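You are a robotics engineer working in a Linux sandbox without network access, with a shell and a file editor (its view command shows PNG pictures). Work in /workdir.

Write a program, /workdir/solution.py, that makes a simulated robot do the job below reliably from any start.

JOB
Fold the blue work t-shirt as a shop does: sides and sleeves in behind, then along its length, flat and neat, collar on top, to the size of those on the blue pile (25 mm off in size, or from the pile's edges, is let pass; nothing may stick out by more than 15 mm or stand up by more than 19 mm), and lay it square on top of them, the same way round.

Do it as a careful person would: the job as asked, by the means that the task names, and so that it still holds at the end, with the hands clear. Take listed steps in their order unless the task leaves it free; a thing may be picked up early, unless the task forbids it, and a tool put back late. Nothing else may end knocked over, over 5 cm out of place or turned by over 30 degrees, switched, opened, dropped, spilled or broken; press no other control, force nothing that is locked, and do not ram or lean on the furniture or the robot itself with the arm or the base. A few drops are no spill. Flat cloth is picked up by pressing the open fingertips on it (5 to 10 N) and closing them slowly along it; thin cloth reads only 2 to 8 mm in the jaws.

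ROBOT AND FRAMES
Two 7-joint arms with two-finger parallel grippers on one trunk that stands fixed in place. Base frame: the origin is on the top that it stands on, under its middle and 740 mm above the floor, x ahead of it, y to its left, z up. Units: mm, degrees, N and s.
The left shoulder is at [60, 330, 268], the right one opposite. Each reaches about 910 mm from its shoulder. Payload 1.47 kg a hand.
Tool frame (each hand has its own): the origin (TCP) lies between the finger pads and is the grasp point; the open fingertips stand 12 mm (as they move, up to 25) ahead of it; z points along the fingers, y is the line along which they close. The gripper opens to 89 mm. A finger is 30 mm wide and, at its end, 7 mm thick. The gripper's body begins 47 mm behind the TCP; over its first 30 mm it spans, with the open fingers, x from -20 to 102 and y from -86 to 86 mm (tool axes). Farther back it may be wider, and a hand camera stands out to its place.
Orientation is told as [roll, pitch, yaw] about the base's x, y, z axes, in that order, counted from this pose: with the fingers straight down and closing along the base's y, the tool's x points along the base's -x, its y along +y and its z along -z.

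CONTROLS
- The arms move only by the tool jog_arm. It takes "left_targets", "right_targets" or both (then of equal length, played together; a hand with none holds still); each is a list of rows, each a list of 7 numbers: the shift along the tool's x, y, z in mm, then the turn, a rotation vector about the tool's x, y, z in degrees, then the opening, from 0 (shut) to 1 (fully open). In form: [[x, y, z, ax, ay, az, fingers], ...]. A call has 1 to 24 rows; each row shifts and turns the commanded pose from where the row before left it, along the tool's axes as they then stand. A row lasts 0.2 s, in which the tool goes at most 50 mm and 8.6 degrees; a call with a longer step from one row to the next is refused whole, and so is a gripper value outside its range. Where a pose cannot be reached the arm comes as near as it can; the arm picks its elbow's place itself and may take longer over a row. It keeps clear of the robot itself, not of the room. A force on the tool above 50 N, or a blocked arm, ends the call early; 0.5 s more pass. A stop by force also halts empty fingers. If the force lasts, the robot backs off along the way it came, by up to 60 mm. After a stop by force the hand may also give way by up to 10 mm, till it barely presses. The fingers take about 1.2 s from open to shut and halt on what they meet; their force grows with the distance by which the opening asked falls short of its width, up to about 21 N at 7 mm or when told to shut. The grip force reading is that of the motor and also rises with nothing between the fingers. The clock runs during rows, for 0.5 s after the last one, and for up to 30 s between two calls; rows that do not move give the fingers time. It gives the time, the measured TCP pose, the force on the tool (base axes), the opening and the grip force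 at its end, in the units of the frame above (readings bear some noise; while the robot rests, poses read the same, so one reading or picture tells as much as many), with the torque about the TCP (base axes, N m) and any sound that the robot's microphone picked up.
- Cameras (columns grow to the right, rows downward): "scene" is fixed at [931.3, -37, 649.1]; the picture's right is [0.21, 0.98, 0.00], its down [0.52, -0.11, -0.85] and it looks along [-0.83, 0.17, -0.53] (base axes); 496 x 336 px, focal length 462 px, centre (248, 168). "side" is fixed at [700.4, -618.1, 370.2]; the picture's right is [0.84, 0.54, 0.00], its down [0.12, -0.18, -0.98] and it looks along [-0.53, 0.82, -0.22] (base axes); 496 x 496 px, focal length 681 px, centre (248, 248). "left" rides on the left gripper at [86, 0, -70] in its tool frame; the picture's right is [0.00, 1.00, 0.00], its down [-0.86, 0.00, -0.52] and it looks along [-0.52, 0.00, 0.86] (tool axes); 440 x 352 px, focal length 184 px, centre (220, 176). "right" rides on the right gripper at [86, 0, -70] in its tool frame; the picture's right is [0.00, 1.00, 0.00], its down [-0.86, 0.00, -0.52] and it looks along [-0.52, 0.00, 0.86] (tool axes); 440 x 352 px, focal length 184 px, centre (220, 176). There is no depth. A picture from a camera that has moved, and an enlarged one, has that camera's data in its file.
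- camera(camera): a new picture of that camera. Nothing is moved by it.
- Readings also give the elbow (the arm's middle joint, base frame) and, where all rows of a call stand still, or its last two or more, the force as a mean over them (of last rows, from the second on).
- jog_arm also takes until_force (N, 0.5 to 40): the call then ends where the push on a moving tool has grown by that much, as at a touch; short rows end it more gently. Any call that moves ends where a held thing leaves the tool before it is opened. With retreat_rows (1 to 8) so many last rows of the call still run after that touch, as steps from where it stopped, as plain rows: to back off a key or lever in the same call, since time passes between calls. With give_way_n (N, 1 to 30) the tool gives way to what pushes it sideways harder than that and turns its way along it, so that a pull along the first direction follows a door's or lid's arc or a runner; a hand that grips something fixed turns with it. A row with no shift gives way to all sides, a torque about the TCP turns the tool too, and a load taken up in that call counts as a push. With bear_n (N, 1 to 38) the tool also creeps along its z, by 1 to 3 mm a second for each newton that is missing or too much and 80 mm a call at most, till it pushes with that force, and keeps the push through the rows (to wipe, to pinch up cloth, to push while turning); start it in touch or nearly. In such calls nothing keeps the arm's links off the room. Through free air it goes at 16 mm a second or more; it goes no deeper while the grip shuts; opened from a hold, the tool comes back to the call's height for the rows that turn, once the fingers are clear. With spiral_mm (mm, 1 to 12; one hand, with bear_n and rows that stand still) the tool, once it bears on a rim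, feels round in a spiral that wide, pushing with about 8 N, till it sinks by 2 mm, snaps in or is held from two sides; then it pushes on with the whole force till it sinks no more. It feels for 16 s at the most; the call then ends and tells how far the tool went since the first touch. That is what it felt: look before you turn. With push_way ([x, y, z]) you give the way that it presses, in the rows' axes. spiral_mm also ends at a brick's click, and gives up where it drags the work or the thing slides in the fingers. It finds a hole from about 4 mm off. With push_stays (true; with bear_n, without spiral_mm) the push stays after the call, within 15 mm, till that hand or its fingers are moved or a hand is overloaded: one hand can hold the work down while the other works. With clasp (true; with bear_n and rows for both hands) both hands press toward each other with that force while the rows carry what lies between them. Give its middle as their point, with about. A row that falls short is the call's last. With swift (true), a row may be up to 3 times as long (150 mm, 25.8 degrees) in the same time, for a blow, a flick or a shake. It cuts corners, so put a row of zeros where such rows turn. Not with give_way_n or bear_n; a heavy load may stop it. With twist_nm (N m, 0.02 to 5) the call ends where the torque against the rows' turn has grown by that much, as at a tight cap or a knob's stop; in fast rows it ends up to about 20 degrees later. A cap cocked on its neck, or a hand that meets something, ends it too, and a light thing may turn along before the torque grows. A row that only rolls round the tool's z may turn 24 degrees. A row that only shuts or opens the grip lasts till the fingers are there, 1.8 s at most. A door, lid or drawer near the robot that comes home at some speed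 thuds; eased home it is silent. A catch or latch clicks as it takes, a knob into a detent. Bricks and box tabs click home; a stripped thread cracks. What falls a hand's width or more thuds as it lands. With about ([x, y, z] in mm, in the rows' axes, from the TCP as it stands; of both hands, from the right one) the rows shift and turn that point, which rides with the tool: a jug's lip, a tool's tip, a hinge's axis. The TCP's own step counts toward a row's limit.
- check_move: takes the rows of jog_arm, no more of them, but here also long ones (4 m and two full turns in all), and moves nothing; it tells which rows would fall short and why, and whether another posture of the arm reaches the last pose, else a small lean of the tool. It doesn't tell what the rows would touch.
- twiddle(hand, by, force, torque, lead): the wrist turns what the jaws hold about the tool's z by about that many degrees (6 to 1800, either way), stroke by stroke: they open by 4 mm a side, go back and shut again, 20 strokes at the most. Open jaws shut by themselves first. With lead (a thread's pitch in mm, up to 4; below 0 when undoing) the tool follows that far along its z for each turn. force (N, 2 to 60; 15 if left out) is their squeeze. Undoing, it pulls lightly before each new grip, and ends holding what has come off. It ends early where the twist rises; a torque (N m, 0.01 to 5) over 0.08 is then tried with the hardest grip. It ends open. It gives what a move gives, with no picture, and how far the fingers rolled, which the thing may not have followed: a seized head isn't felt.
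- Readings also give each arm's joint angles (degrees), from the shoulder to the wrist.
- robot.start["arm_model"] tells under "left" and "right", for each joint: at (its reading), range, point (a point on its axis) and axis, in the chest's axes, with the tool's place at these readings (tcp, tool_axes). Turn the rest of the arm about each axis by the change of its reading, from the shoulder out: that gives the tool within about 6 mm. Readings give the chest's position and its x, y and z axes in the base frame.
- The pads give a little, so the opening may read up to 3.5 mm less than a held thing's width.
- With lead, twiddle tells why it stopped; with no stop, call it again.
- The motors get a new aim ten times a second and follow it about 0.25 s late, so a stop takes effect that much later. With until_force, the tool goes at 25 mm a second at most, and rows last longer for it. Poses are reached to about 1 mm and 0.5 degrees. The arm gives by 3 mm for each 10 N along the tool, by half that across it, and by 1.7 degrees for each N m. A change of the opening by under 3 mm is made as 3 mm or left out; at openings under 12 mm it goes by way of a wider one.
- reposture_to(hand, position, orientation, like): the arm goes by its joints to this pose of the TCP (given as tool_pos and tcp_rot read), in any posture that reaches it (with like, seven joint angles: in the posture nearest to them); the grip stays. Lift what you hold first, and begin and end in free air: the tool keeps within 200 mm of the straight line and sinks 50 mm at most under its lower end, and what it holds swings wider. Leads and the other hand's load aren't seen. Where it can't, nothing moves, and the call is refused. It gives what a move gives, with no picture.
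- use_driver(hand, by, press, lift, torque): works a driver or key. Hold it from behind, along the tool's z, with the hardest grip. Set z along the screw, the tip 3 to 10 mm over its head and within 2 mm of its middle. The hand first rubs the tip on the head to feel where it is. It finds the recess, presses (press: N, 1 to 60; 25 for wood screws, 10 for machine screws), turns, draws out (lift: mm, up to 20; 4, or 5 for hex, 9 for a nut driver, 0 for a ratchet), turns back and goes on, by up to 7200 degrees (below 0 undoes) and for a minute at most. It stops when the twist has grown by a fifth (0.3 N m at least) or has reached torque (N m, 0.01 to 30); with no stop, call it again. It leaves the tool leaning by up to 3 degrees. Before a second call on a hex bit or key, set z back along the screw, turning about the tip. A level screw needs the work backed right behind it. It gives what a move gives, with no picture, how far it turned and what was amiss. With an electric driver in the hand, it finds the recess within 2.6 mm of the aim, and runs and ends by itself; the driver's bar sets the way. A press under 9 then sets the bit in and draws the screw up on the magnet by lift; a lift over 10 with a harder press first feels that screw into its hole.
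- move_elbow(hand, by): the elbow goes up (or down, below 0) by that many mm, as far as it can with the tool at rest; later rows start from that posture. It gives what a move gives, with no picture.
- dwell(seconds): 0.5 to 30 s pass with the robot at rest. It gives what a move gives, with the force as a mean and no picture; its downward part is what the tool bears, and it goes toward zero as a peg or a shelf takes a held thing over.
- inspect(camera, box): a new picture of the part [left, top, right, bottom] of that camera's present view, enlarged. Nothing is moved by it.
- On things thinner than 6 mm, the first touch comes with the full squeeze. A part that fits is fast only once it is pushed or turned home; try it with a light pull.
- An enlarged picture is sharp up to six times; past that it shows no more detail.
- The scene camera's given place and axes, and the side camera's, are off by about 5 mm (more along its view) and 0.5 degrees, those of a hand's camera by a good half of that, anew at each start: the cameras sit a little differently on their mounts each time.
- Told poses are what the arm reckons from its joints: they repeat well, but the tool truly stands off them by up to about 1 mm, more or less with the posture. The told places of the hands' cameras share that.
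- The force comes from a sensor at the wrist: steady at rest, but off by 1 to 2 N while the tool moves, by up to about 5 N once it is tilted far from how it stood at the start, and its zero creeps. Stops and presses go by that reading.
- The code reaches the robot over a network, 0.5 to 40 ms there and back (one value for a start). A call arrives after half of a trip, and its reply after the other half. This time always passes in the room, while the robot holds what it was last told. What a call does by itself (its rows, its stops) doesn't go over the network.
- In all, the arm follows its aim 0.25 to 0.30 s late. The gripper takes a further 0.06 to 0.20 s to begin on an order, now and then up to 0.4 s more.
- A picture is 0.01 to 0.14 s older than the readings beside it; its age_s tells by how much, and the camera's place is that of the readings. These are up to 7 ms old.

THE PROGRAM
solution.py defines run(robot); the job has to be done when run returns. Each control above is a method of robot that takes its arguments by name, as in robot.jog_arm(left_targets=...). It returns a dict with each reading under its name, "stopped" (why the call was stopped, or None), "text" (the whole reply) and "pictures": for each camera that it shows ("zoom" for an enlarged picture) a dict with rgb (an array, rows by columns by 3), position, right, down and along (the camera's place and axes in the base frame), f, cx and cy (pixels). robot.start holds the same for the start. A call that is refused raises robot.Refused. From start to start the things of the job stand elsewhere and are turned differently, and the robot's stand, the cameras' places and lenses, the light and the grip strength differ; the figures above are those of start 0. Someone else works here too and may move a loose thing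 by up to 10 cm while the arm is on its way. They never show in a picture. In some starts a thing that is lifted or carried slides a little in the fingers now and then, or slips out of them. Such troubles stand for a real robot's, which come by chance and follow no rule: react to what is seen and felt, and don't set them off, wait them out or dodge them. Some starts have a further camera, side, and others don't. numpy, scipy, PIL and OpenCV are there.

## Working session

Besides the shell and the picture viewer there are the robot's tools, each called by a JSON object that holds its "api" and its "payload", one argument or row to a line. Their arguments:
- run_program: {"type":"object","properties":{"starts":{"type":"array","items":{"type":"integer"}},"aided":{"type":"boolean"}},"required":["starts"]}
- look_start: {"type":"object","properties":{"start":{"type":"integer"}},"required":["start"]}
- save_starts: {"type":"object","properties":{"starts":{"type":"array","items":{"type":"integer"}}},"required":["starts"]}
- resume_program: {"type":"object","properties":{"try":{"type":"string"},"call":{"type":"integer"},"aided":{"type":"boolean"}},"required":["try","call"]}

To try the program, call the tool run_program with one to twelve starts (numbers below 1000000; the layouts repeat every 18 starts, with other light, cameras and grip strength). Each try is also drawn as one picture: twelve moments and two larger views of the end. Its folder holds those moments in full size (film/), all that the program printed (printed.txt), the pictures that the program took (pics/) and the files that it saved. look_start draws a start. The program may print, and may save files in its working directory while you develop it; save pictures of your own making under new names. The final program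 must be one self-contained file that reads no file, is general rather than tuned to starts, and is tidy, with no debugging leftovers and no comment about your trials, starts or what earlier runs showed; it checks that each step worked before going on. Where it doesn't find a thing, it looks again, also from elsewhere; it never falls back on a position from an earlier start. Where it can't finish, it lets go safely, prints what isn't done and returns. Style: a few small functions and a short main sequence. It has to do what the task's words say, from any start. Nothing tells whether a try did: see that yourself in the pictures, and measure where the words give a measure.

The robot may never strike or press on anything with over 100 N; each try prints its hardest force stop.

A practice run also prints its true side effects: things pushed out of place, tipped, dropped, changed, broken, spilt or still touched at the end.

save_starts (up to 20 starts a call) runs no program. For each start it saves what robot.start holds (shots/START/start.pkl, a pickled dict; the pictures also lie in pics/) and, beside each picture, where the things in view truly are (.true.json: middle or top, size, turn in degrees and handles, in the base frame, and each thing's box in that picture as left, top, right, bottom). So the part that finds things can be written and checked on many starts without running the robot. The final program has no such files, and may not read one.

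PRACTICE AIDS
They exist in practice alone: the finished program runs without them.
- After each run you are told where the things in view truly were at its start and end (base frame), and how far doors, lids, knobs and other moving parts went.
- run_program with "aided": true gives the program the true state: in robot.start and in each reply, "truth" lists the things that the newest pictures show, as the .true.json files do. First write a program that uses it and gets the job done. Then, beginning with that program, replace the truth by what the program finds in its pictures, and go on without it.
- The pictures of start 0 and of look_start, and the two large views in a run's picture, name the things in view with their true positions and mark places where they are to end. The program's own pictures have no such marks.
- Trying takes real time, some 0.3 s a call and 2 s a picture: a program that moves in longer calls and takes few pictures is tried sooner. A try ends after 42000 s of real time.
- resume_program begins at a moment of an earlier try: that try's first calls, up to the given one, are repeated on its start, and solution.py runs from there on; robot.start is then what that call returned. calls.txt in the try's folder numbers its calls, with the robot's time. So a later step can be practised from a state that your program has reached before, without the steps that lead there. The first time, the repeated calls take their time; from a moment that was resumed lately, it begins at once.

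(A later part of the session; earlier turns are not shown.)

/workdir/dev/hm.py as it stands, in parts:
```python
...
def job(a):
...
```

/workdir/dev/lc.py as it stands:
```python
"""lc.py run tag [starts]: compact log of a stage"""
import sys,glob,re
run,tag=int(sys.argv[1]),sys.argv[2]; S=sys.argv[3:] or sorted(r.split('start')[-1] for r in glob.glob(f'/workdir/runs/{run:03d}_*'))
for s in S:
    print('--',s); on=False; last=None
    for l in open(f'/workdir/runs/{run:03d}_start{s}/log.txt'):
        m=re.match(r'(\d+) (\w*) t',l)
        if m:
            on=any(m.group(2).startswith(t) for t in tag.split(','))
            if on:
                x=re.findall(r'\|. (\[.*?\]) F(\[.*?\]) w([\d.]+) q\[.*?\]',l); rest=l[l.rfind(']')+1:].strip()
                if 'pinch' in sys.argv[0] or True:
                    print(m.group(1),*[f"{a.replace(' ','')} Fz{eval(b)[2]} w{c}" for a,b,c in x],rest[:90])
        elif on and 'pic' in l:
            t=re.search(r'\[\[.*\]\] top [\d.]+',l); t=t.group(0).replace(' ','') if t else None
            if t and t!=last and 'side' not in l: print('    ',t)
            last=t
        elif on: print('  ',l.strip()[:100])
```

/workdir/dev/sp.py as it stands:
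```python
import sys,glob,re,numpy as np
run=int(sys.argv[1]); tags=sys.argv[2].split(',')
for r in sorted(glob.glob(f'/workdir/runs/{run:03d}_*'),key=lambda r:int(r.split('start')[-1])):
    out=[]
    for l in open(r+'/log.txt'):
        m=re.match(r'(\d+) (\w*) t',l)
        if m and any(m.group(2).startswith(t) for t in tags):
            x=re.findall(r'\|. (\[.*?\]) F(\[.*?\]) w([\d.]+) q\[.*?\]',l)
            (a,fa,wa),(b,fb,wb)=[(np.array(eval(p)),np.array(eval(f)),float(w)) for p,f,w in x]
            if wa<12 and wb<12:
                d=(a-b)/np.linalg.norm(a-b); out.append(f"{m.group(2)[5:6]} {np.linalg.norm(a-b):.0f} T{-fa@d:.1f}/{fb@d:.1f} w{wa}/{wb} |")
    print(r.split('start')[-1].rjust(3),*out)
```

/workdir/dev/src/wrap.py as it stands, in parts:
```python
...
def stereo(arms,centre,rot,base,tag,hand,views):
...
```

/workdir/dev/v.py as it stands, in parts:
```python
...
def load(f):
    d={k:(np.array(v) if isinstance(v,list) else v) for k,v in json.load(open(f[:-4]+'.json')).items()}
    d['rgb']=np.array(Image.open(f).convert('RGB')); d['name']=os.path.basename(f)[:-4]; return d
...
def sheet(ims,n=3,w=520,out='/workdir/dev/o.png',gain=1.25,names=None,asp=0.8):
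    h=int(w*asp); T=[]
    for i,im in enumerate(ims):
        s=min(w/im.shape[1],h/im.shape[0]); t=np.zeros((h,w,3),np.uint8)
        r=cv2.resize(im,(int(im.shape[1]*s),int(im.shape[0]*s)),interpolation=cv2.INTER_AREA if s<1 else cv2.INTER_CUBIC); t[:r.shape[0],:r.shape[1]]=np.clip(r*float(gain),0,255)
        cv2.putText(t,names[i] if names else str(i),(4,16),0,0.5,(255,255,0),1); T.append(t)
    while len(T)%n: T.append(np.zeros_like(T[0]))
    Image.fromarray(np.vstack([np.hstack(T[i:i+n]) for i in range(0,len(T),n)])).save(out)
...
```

```bash
cd /workdir/dev; python3 hm.py 22 wall >/dev/null; cp o.png o1.png; python3 hm.py 22 fron >/dev/null; cp o.png o2.png; python3 hm.py 22 prs; python3 hm.py 22 end; cp o.png o3.png; python3 wd.py 22; python3 sp.py 22 fold
```

```text
22/0 prs top 39 med 20 p99 42  (-28,94,8) (90,88,8) (-74,27,14) (-18,91,2) (29,161,4)
22/1 prs top 48 med 26 p99 44  (-50,100,8) (118,110,3) (-61,78,17) (5,93,6) (26,163,2)
22/4 prs top 52 med 32 p99 53  (-26,120,6) (119,114,5) (-38,129,26) (41,102,1) (45,169,2)
22/0 end top 49 med 24 p99 44  (-31,95,13) (92,86,14) (-75,25,23) (-17,90,6) (30,160,5)
22/1 end top 58 med 29 p99 56  (-48,97,14) (117,104,11) (-63,79,29) (6,94,6) (28,162,2)
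22/2 end top 40 med 24 p99 36  (-82,67,14) (81,119,5) (-74,44,19) (-9,90,6) (17,161,3)
22/3 end top 67 med 36 p99 68  (-162,69,-37) (15,105,8) (-53,128,13) (1,133,5) (-26,170,5)
22/4 end top 61 med 36 p99 64  (-27,118,4) (110,108,11) (-36,132,33) (40,102,1) (45,168,2)
22/6 end top 50 med 23 p99 47  (-99,64,9) (99,71,34) (-73,29,17) (5,80,1) (6,165,2)
22/7 end top 58 med 28 p99 54  (-70,88,17) (105,106,4) (4,48,27) (22,109,12) (38,150,2)
22/8 end top 50 med 18 p99 38  (-14,106,5) (102,123,4) (-54,28,18) (11,119,1) (71,158,2)
22/9 end top 49 med 23 p99 44  (-85,93,8) (81,129,5) (-59,72,10) (-1,88,9) (29,185,1)
22/12 end top 44 med 23 p99 40  (-58,92,11) (67,108,15) (-45,92,21) (-24,119,1) (38,192,-10)
22/15 end top 52 med 24 p99 44  (-102,109,8) (88,106,20) (-57,62,19) (3,93,22) (14,166,3)
0      wall way  5.3 c(392,-136) len -529..190 | 127/-180 131/-189 111/-200 128/-212 105/-234 126/-242 126/-214 | (-466,-14) (-513,-179) (13,-265) (89,-38) (166,-14) top 28
0      fron way  1.2 c(420,-234) len -525..191 | 118/-132 126/-124 124/-113 132/-110 125/-114 130/-110 141/-97 | (-464,-16) (-513,-95) (-0,92) (81,-37) (163,-6) top 28
1      wall way  9.1 c(402,-114) len -534..191 | 142/-186 118/-205 109/-217 128/-232 104/-250 117/-266 104/-217 | (-476,32) (-502,-188) (23,-287) (55,-51) (169,-18) top 27
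1      fron way  3.3 c(441,-224) len -504..185 | 125/-143 126/-135 130/-128 134/-121 127/-117 127/-116 118/-109 | (-469,18) (-500,-74) (15,91) (44,-39) (168,-9) top 28
2      wall way  4.8 c(391,-134) len -513..187 | 109/-199 120/-205 101/-210 108/-228 104/-236 129/-240 122/-226 | (-476,-19) (-506,-203) (24,-270) (60,-48) (164,-8) top 26
2      fron way  7.1 c(418,-227) len -534..192 | 138/-97 136/-105 142/-103 140/-111 137/-112 140/-111 130/-102 | (-471,12) (-513,-53) (14,106) (38,-51) (161,-11) top 27
3      wall way  5.5 c(404,-121) len -520..189 | 112/-199 108/-205 97/-215 101/-226 97/-249 119/-261 114/-226 | (-492,-1) (-499,-214) (33,-281) (75,-80) (169,-7) top 23
3      fron way  2.4 c(425,-203) len -511..192 | 119/-135 114/-129 116/-134 114/-129 115/-128 118/-129 117/-125 | (-481,6) (-477,-60) (41,75) (64,-83) (170,-3) top 32
4      wall way  7.9 c(402,-111) len -535..188 | 120/-190 124/-200 104/-228 101/-221 114/-251 116/-267 105/-230 | (-486,16) (-494,-204) (34,-291) (47,-103) (167,-7) top 26
4      fron way  3.2 c(436,-219) len -502..186 | 118/-128 119/-116 121/-117 122/-116 120/-112 121/-111 113/-106 | (-478,26) (-496,-53) (18,106) (42,-4) (165,-10) top 28
6      wall way  6.7 c(395,-131) len -525..192 | 144/-173 126/-184 129/-207 132/-225 128/-237 123/-236 112/-206 | (-464,8) (-518,-175) (6,-267) (70,-82) (163,-24) top 29
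6      fron way  2.7 c(428,-222) len -526..192 | 130/-131 138/-123 136/-122 139/-122 134/-116 133/-111 126/-93 | (-470,18) (-520,-100) (-14,98) (49,-73) (159,-18) top 30
7      wall way  4.8 c(389,-141) len -519..188 | 138/-190 122/-199 115/-211 118/-227 114/-233 135/-231 126/-216 | (-464,13) (-512,-179) (15,-255) (81,-51) (166,-15) top 34
7      fron way  3.0 c(415,-216) len -519..192 | 145/-125 140/-116 145/-122 144/-116 142/-114 141/-108 133/-103 | (-458,23) (-517,-78) (-14,103) (47,-55) (167,-12) top 26
8      wall way  6.4 c(391,-141) len -519..190 | 138/-179 132/-201 116/-211 113/-223 127/-233 125/-238 126/-212 | (-466,-2) (-512,-176) (14,-258) (83,-66) (168,-15) top 23
8      fron way  5.8 c(420,-248) len -530..193 | 120/-82 131/-106 131/-117 134/-112 133/-113 134/-108 130/-101 | (-455,-11) (-507,-68) (-12,99) (68,-70) (167,-15) top 27
9      wall way  6.5 c(400,-131) len -505..186 | 133/-184 121/-190 110/-206 110/-224 105/-247 124/-239 124/-212 | (-484,44) (-497,-200) (23,-271) (31,-61) (168,-10) top 27
9      fron way  2.0 c(428,-228) len -501..179 | 118/-140 124/-139 130/-126 131/-121 126/-116 130/-108 120/-94 | (-488,30) (-497,-71) (20,88) (16,-56) (164,3) top 28
12     wall way 10.2 c(388,-125) len -527..198 | 158/-162 129/-178 121/-193 119/-205 131/-240 119/-260 103/-215 | (-452,46) (-494,-171) (18,-281) (66,-85) (175,-18) top 28
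12     fron way  7.0 c(425,-225) len -498..190 | 143/-99 140/-108 138/-107 144/-108 141/-119 134/-120 127/-113 | (-458,39) (-489,-43) (39,91) (42,-71) (166,-17) top 26
14     wall way  6.6 c(398,-126) len -517..184 | 133/-182 124/-192 116/-203 117/-233 112/-239 123/-252 111/-204 | (-468,18) (-513,-189) (5,-277) (77,-43) (163,-22) top 37
14     fron way  6.8 c(429,-248) len -540..187 | 156/-77 153/-77 150/-83 151/-83 150/-91 158/-87 156/-72 | (-450,34) (-519,-17) (-12,127) (90,-11) (156,-30) top 37
15     wall way  5.0 c(399,-121) len -523..191 | 108/-199 119/-206 119/-217 113/-235 123/-245 116/-255 115/-232 | (-472,20) (-497,-219) (32,-280) (68,14) (165,1) top 32
15     fron way  5.2 c(430,-203) len -544..189 | 130/-128 128/-120 136/-118 135/-115 131/-108 135/-107 134/-96 | (-480,20) (-513,-68) (-1,98) (62,7) (164,-13) top 29
  0 w 583 T0.6/-0.1 w3.9/3.5 | w 627 T1.3/0.9 w3.9/3.5 | w 585 T0.1/-0.0 w3.5/3.5 | f 629 T1.3/0.1 w3.5/4.3 | f 670 T3.0/3.0 w3.5/3.9 | f 638 T-0.6/-0.5 w3.5/3.9 |
  1 w 609 T0.5/-0.1 w3.7/4.7 | w 667 T5.6/5.6 w3.7/4.3 | w 617 T-0.4/0.0 w3.1/4.3 | f 615 T0.3/-0.2 w3.1/3.7 | f 614 T1.1/-0.2 w4.3/3.7 | f 673 T7.0/7.1 w4.3/3.7 | f 630 T-0.4/0.8 w4.3/3.7 |
  2 w 579 T0.0/0.4 w4.8/4.4 | w 625 T1.2/1.0 w4.4/4.0 | w 582 T-0.9/-0.1 w4.4/4.0 | f 617 T-0.4/0.5 w4.8/3.2 | f 618 T-0.1/0.3 w4.8/4.4 | f 660 T3.4/3.8 w4.4/4.0 | f 627 T-0.1/-0.1 w4.4/4.0 |
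  3 w 604 T0.3/-0.1 w4.0/4.4 | w 633 T0.9/0.4 w4.0/4.0 | w 607 T-0.1/-0.4 w3.6/4.0 | f 625 T0.6/-1.2 w3.6/4.0 | f 652 T1.5/0.7 w3.6/2.3 | f 630 T-0.1/0.6 w3.6/2.3 |
  4 w 602 T-0.1/1.4 w3.6/4.5 | w 662 T4.3/4.9 w3.6/3.9 | w 613 T-0.6/0.4 w3.6/3.9 | f 617 T-0.7/0.1 w3.1/4.5 | f 615 T-0.1/-0.3 w3.9/4.5 | f 675 T7.3/7.7 w3.9/4.5 | f 629 T-0.7/0.6 w3.6/3.9 |
  6 w 588 T-0.4/-0.5 w4.4/4.4 | w 631 T2.3/2.3 w3.6/4.0 | w 589 T-0.1/-0.1 w3.6/4.0 | f 630 T0.5/0.4 w4.0/4.4 | f 674 T2.4/2.6 w3.6/4.0 | f 635 T0.3/0.1 w3.6/4.0 |
  7 w 582 T0.2/-0.5 w4.0/3.2 | w 584 T0.6/1.0 w4.0/4.4 | w 626 T1.9/1.8 w3.6/4.0 | w 588 T-1.0/-0.1 w3.6/4.0 | f 624 T1.3/0.8 w4.0/3.6 | f 665 T3.4/2.9 w4.0/3.6 | f 633 T0.5/0.2 w4.0/3.6 |
  8 w 582 T-0.5/-0.6 w4.8/4.1 | w 624 T1.2/0.8 w4.4/4.1 | w 587 T-0.1/0.3 w4.4/4.1 | f 626 T0.8/-0.5 w3.6/3.6 | f 665 T2.8/2.3 w3.6/3.6 | f 633 T-0.4/0.5 w3.6/3.6 |
  9 w 598 T1.2/-0.2 w3.6/4.3 | w 640 T2.4/2.8 w3.6/4.0 | w 604 T-0.0/0.1 w3.6/4.0 | f 617 T-0.1/0.5 w3.6/3.6 | f 657 T2.8/3.0 w3.6/3.6 | f 624 T-0.5/0.3 w3.6/3.6 |
 12 w 588 T0.7/1.2 w3.9/3.6 | w 665 T7.4/7.3 w3.6/3.6 | w 600 T-0.1/0.7 w3.6/3.6 | f 613 T-0.1/0.9 w3.9/3.3 | f 615 T1.0/0.9 w3.9/4.5 | f 692 T9.9/10.2 w3.9/3.9 | f 630 T-0.7/-0.1 w3.9/3.9 |
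 14 w 556 T-0.4/-0.1 w3.5/2.9 | w 557 T-0.4/0.7 w3.5/4.0 | w 601 T1.6/1.5 w3.5/4.0 | w 559 T-0.8/0.4 w3.5/4.0 | f 633 T-0.1/0.2 w3.3/2.9 | f 631 T-0.1/0.6 w4.4/3.5 | f 673 T3.8/4.0 w4.4/3.5 | f 637 T-1.0/0.0 w4.0/3.5 |
 15 w 594 T-0.5/0.5 w3.6/3.6 | w 638 T2.5/1.6 w3.6/3.6 | w 598 T-0.1/-0.4 w3.6/3.6 | f 625 T0.6/-0.3 w8.1/3.6 | f 668 T3.2/2.4 w3.2/3.6 | f 635 T-0.1/-0.5 w3.2/3.6 |
```

View /workdir/dev/o2.png

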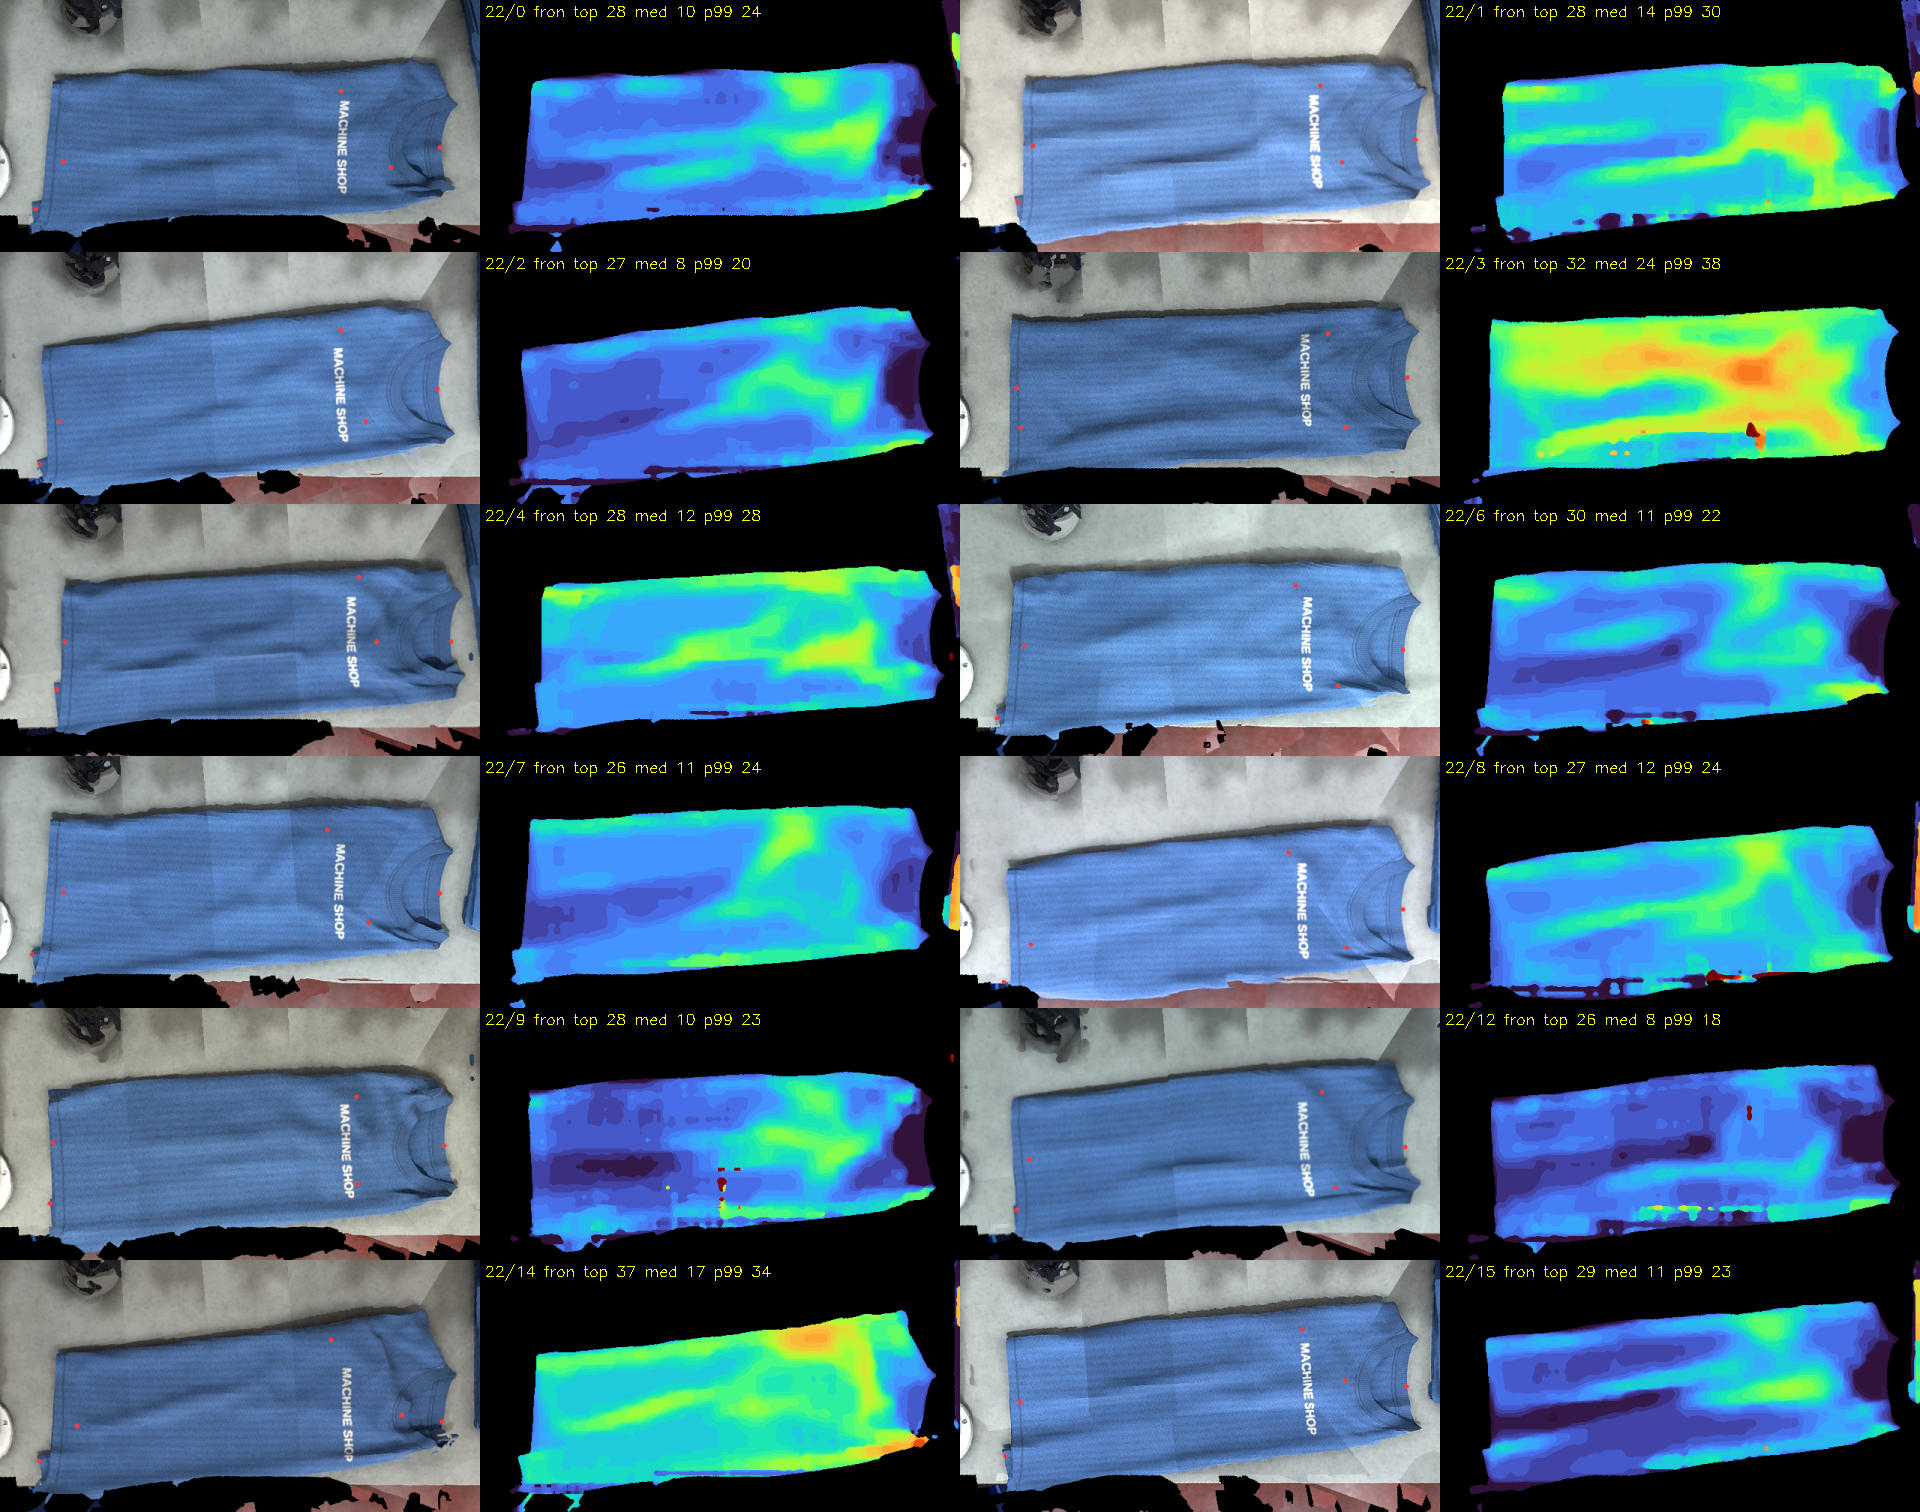

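View /workdir/dev/o3.png

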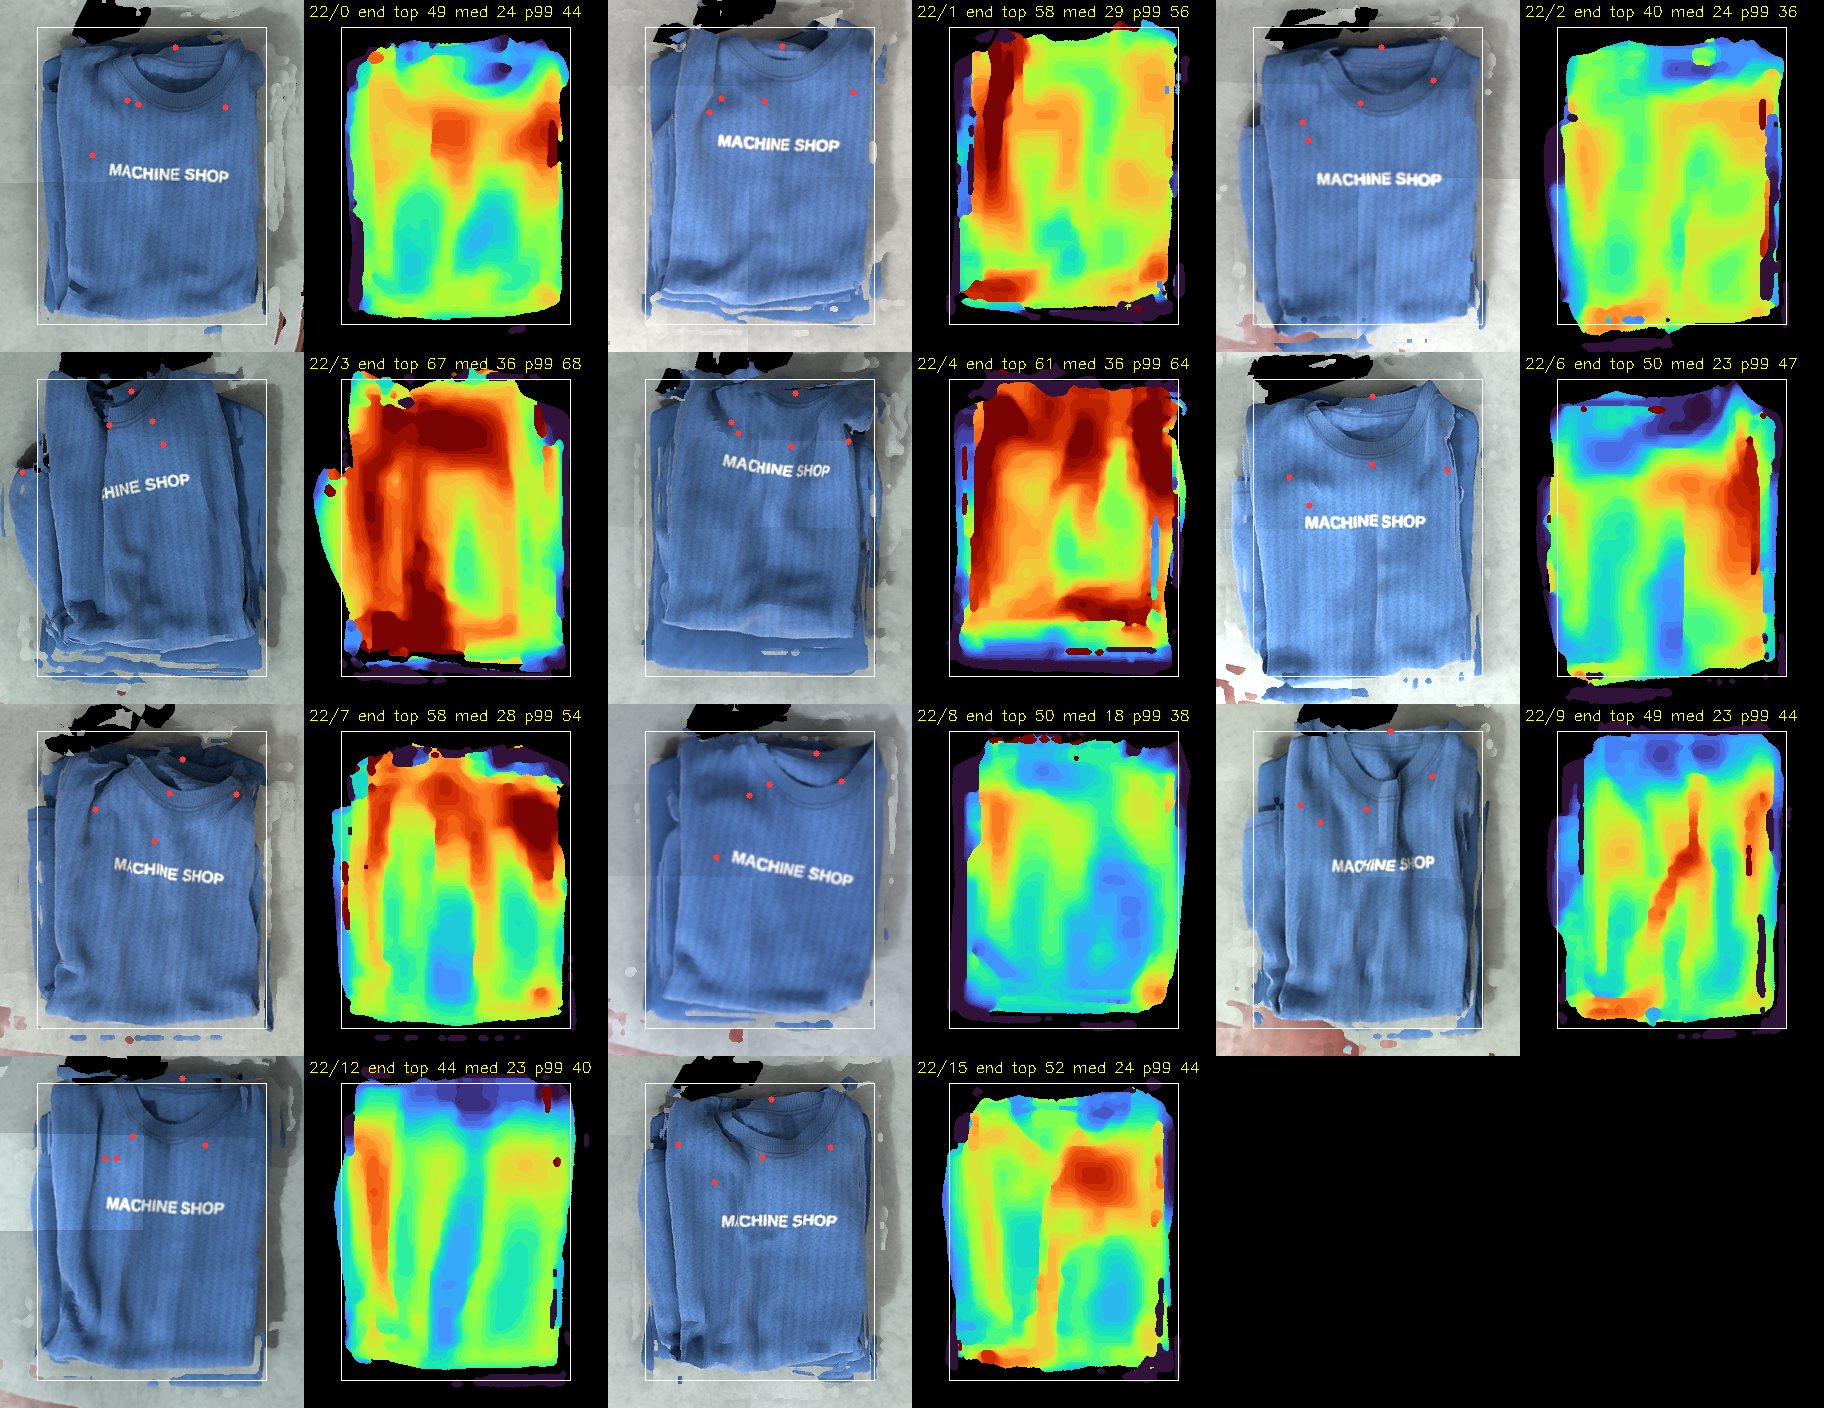

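```bash
cd /workdir/dev; python3 hm.py 22 0 1 4 >/dev/null 2>&1; python3 - <<'E'
from hm import *
J=[]
for s in (0,1,4):
    J+=[(f'22/{s}',S) for S in pickle.load(open(f'/workdir/runs/022_start{s}/stereo.pkl','rb')) if S['base']>0]
R=[job(j) for j in J]; ims=[];names=[]
for a,b,n,K in R: ims+=[a,b]; names+=['',n]
sheet(ims,4,400,names=names,asp=352/304,gain=1)
E
python3 lc.py 22 press 0 4 | cut -c1-120;  python3 lc.py 22 lay_on 2 3 4 12 8| cut -c1-140
```

```text
-- 0
146 [630,3,160] Fz0.0 w88.9 [350,-299,220] Fz0.6 w26.5 
147 [633,4,60] Fz0.2 w44.5 [350,-299,220] Fz0.5 w26.5 
148 [634,4,47] Fz6.6 w44.9 [350,-299,220] Fz0.3 w26.5 
149 [630,4,103] Fz0.1 w44.5 [350,-299,220] Fz0.5 w26.5 
150 [719,26,59] Fz0.5 w44.5 [351,-299,220] Fz0.4 w26.5 
151 [720,25,47] Fz7.2 w44.9 [350,-299,220] Fz0.4 w26.5 
152 [718,26,102] Fz-0.1 w44.5 [350,-299,220] Fz0.4 w26.5 
153 [807,47,60] Fz0.3 w44.5 [351,-299,220] Fz0.2 w26.5 
154 [808,45,46] Fz6.7 w44.9 [350,-299,220] Fz0.2 w26.5 
155 [805,49,101] Fz-0.4 w44.5 [350,-299,220] Fz0.4 w26.5 
156 [818,-3,60] Fz0.7 w44.1 [350,-299,220] Fz0.2 w26.5 
157 [819,-3,48] Fz6.8 w44.9 [350,-299,220] Fz0.2 w26.5 
158 [817,-1,100] Fz0.0 w44.5 [350,-299,220] Fz0.5 w26.5 
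159 [731,-23,60] Fz1.3 w44.5 [350,-299,220] Fz0.4 w26.5 
160 [732,-25,49] Fz6.4 w44.9 [350,-299,220] Fz0.5 w26.5 
161 [729,-22,101] Fz-0.4 w44.5 [350,-299,220] Fz0.4 w26.5 
162 [643,-46,61] Fz-0.2 w44.5 [350,-299,220] Fz0.5 w26.5 
163 [645,-45,47] Fz6.9 w44.9 [350,-299,220] Fz0.4 w26.5 
164 [641,-44,101] Fz-0.2 w44.5 [350,-299,220] Fz0.5 w26.5 
-- 4
143 [664,-9,160] Fz0.0 w88.8 [350,-300,219] Fz0.2 w27.2 
144 [663,-7,60] Fz0.1 w44.0 [350,-300,219] Fz0.2 w27.2 
145 [666,-7,47] Fz5.9 w44.8 [350,-300,219] Fz0.3 w27.2 
146 [662,-8,101] Fz0.6 w44.0 [350,-300,219] Fz0.3 w27.2 
147 [754,9,62] Fz0.7 w44.0 [350,-300,219] Fz0.5 w27.2 
148 [755,8,49] Fz10.4 w45.1 [350,-300,219] Fz0.1 w27.2 
149 [749,9,99] Fz0.0 w44.0 [350,-300,219] Fz0.2 w27.2 
150 [843,25,62] Fz-0.2 w44.0 [350,-300,219] Fz0.2 w27.2 
151 [842,25,46] Fz5.5 w44.5 [350,-300,219] Fz-0.1 w27.2 
152 [839,26,101] Fz0.0 w44.0 [350,-300,219] Fz0.3 w27.2 
153 [850,-23,60] Fz0.1 w44.0 [350,-300,219] Fz0.2 w27.2 
154 [851,-23,47] Fz6.2 w44.8 [350,-300,219] Fz0.1 w27.2 
155 [848,-23,99] Fz-0.4 w44.0 [350,-300,219] Fz0.2 w27.2 
156 [761,-40,61] Fz0.0 w44.0 [350,-300,219] Fz0.3 w27.2 
157 [763,-41,48] Fz6.8 w44.8 [350,-300,219] Fz0.1 w27.2 
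158 [760,-40,100] Fz-0.3 w44.0 [350,-300,219] Fz0.2 w27.2 
159 [673,-58,60] Fz0.1 w44.5 [350,-300,219] Fz0.1 w27.2 
160 [675,-59,46] Fz7.1 w44.8 [350,-300,219] Fz0.2 w27.2 
161 [672,-57,101] Fz0.0 w44.0 [350,-300,219] Fz0.2 w27.2 
-- 2
110 [541,-199,200] Fz-0.3 w62.3 [204,-319,315] Fz-1.3 w88.7 
111 [541,-199,200] Fz-0.2 w62.3 [219,-168,120] Fz1.7 w88.7 
112 [237,-304,120] Fz-0.2 w62.3 [218,-168,120] Fz1.8 w88.7 
     [[-52,-274,2],[-85,-344,2],[419,-120,5],[461,-273,1],[579,-218,2]]top27.0
115 [238,-305,5] Fz-0.4 w62.3 [220,-168,17] Fz1.6 w62.9 
116 [238,-309,4] Fz9.4 w6.8 [225,-175,15] Fz13.7 w6.1 
117 [238,-309,4] Fz9.4 w6.8 [225,-175,16] Fz2.9 w21.7 
118 [238,-309,4] Fz9.4 w6.8 [217,-169,11] Fz5.5 w71.2 
119 [238,-309,4] Fz9.5 w6.8 [219,-169,15] Fz12.7 w7.6 
   DRAPE span 143 [(60, -5), (54, -6), (48, -17), (48, -11), (50, -4), (54, -3)]
120 [539,-154,396] Fz-1.2 w6.8 [402,-130,401] Fz-1.2 w7.2 
     [[390,-127,139],[554,-135,83],[399,-112,198],[477,-137,136],[512,-102,65]]top436.0
123 [774,36,395] Fz-0.3 w6.8 [635,5,406] Fz-2.1 w7.2 
     [[643,-6,140],[786,41,80],[634,11,196],[714,16,144],[711,63,66]]top439.0
126 [845,-259,56] Fz1.2 w6.8 [707,-291,64] Fz0.1 w7.2 
     [[647,-78,53],[795,11,44],[661,-95,58],[713,-37,45],[721,36,41]]top97.0
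129 [845,-258,56] Fz-0.1 w26.8 [707,-291,65] Fz-0.9 w26.4 
130 [814,-302,145] Fz-0.1 w26.8 [676,-333,154] Fz-1.1 w26.4 
131 [814,-302,145] Fz-0.3 w26.8 [350,-299,220] Fz-0.9 w26.4 
-- 3
104 [541,-199,200] Fz0.4 w61.6 [204,-319,314] Fz0.1 w88.8 
105 [541,-199,200] Fz0.4 w61.6 [235,-160,120] Fz0.0 w88.8 
106 [239,-280,120] Fz0.5 w61.6 [235,-160,120] Fz-0.1 w88.8 
     [[-56,-217,2],[-49,-283,2],[463,-127,8],[493,-284,1],[595,-199,2]]top32.0
109 [236,-280,6] Fz0.7 w61.6 [236,-159,16] Fz0.9 w62.0 
110 [236,-283,4] Fz8.9 w6.8 [239,-165,16] Fz11.4 w6.0 
111 [236,-283,4] Fz9.4 w6.8 [239,-165,18] Fz1.0 w21.6 
112 [236,-283,4] Fz9.3 w6.8 [234,-161,11] Fz5.4 w71.6 
113 [236,-283,4] Fz9.1 w6.8 [235,-160,15] Fz14.2 w12.0 
   DRAPE span 125 [(73, -4), (66, -5), (54, -2), (58, -2), (79, 16), (79, 24)]
114 [523,-148,396] Fz-0.2 w6.4 [400,-132,403] Fz-1.2 w9.6 
     [[312,-93,144],[476,-176,132],[403,-122,154],[474,-165,119],[441,-120,59]]top440.0
117 [785,53,404] Fz-0.1 w6.4 [664,24,401] Fz-1.9 w9.2 
     [[611,0,118],[778,17,136],[691,30,149],[756,29,117],[694,59,59]]top434.0
120 [843,-205,106] Fz0.2 w6.4 [723,-228,111] Fz-0.3 w9.2 right joints allow a tu
     [[591,-76,2],[757,-3,47],[684,6,51],[736,22,44],[702,52,44]]top144.0
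123 [843,-205,106] Fz0.2 w26.4 [723,-228,109] Fz-0.3 w26.4 
124 [812,-247,196] Fz0.4 w26.4 [692,-271,198] Fz-0.3 w26.4 
125 [812,-247,196] Fz0.4 w26.4 [350,-300,220] Fz-0.4 w26.4 
-- 4
109 [541,-199,199] Fz-0.1 w26.9 [205,-319,314] Fz1.0 w88.8 
110 [541,-199,200] Fz-0.1 w26.9 [239,-169,120] Fz0.5 w88.8 
111 [246,-282,120] Fz0.1 w26.9 [239,-169,120] Fz0.5 w88.8 
     [[-42,-219,2],[-56,-299,2],[448,-112,10],[479,-220,16],[602,-220,2]]top28.0
114 [243,-281,6] Fz0.3 w62.4 [239,-170,16] Fz0.3 w61.9 
115 [243,-284,5] Fz8.5 w7.3 [245,-179,14] Fz15.4 w6.7 
   DRAPE span 118 [(79, 12), (79, 3), (62, -3), (79, 6), (79, 24), (79, 30)]
116 [517,-151,394] Fz-1.2 w6.7 [401,-132,402] Fz-0.6 w5.9 
     [[382,-134,116],[542,-124,96],[395,-105,177],[501,-126,130],[486,-98,50]]top421.0
119 [791,78,416] Fz-1.0 w6.7 [668,50,405] Fz0.9 w5.9 right joints allow a t
     [[723,46,122],[848,88,119],[689,68,180],[793,64,137],[776,118,70]]top442.0
122 [834,-150,143] Fz-0.3 w6.7 [717,-163,137] Fz1.3 w5.9 right joints allow a t
     [[719,29,43],[855,45,50],[708,40,72],[788,25,40],[780,91,41]]top170.0
125 [834,-151,143] Fz-0.2 w26.9 [717,-162,138] Fz1.1 w27.2 
126 [800,-192,233] Fz0.3 w26.9 [685,-205,228] Fz1.3 w27.2 
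127 [801,-192,233] Fz-0.1 w26.9 [349,-299,218] Fz0.0 w27.2 
-- 12
114 [540,-199,200] Fz0.3 w62.1 [204,-319,314] Fz0.3 w88.5 
115 [540,-199,200] Fz0.3 w62.1 [227,-176,120] Fz0.1 w88.5 
116 [243,-293,120] Fz-0.3 w62.1 [227,-176,120] Fz0.1 w88.5 
     [[-34,-242,2],[-55,-327,2],[453,-130,9],[475,-290,1],[592,-221,2]]top26.0
119 [242,-293,4] Fz-0.1 w62.1 [226,-176,16] Fz0.4 w62.4 
120 [242,-295,4] Fz10.5 w7.2 [232,-182,15] Fz14.8 w7.5 
   DRAPE span 123 [(66, -4), (60, -6), (50, -8), (50, -4), (56, -3), (79, 8)]
121 [521,-152,393] Fz-0.8 w6.9 [401,-134,400] Fz0.7 w6.3 
     [[383,-139,126],[521,-155,93],[403,-134,157],[448,-163,109],[504,-141,44]]top420.0
124 [771,44,393] Fz-1.1 w6.9 [651,17,404] Fz0.7 w6.3 
     [[676,4,130],[775,49,93],[655,18,159],[706,11,113],[726,74,49]]top422.0
127 [833,-256,81] Fz-0.1 w6.9 [716,-272,75] Fz2.3 w6.3 right joints allow a t
     [[674,-46,50],[792,-4,54],[687,-43,60],[701,-12,40],[745,73,29]]top108.0
130 [833,-256,81] Fz0.2 w26.7 [716,-271,75] Fz1.7 w26.4 
131 [802,-299,171] Fz0.1 w26.7 [685,-315,164] Fz1.6 w26.4 
132 [802,-298,170] Fz0.0 w26.7 [350,-300,220] Fz0.9 w26.4 
-- 8
104 [541,-199,200] Fz0.0 w62.4 [205,-319,314] Fz-0.2 w88.7 
105 [540,-199,200] Fz0.2 w62.4 [233,-196,120] Fz-0.2 w88.7 
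106 [248,-293,121] Fz0.1 w62.4 [233,-196,120] Fz0.0 w88.7 
     [[-32,-305,2],[-77,-367,-21],[398,-151,5],[495,-310,1],[588,-245,2]]top27.0
109 [246,-294,4] Fz0.4 w62.4 [233,-197,17] Fz-0.1 w62.4 
110 [246,-296,4] Fz9.2 w7.7 [239,-203,15] Fz13.5 w7.1 
   DRAPE span 112 [(64, -3), (58, -4), (48, -3), (50, -3), (56, -2), (79, 8)]
111 [510,-148,394] Fz-0.9 w6.8 [402,-132,403] Fz-0.3 w6.0 
     [[429,-140,118],[549,-134,66],[398,-115,228],[462,-147,118],[532,-117,70]]top420.0
114 [754,50,395] Fz-1.0 w6.8 [644,22,405] Fz0.0 w6.0 
     [[693,6,119],[784,74,67],[640,35,229],[715,30,119],[756,94,72]]top420.0
117 [822,-214,75] Fz-0.2 w6.8 [712,-239,85] Fz-0.2 w6.0 
118 [827,-243,77] Fz-0.7 w6.8 [715,-259,72] Fz2.3 w6.5 right joints allow a t
     [[703,-17,44],[811,28,43],[682,-104,57],[724,1,40],[772,54,41]]top112.0
121 [827,-243,78] Fz0.6 w26.9 [715,-259,72] Fz-0.2 w26.0 
122 [797,-286,168] Fz-0.1 w26.9 [686,-302,159] Fz-0.3 w26.4 
123 [797,-286,168] Fz-0.1 w26.9 [350,-301,219] Fz-0.3 w26.4 
```

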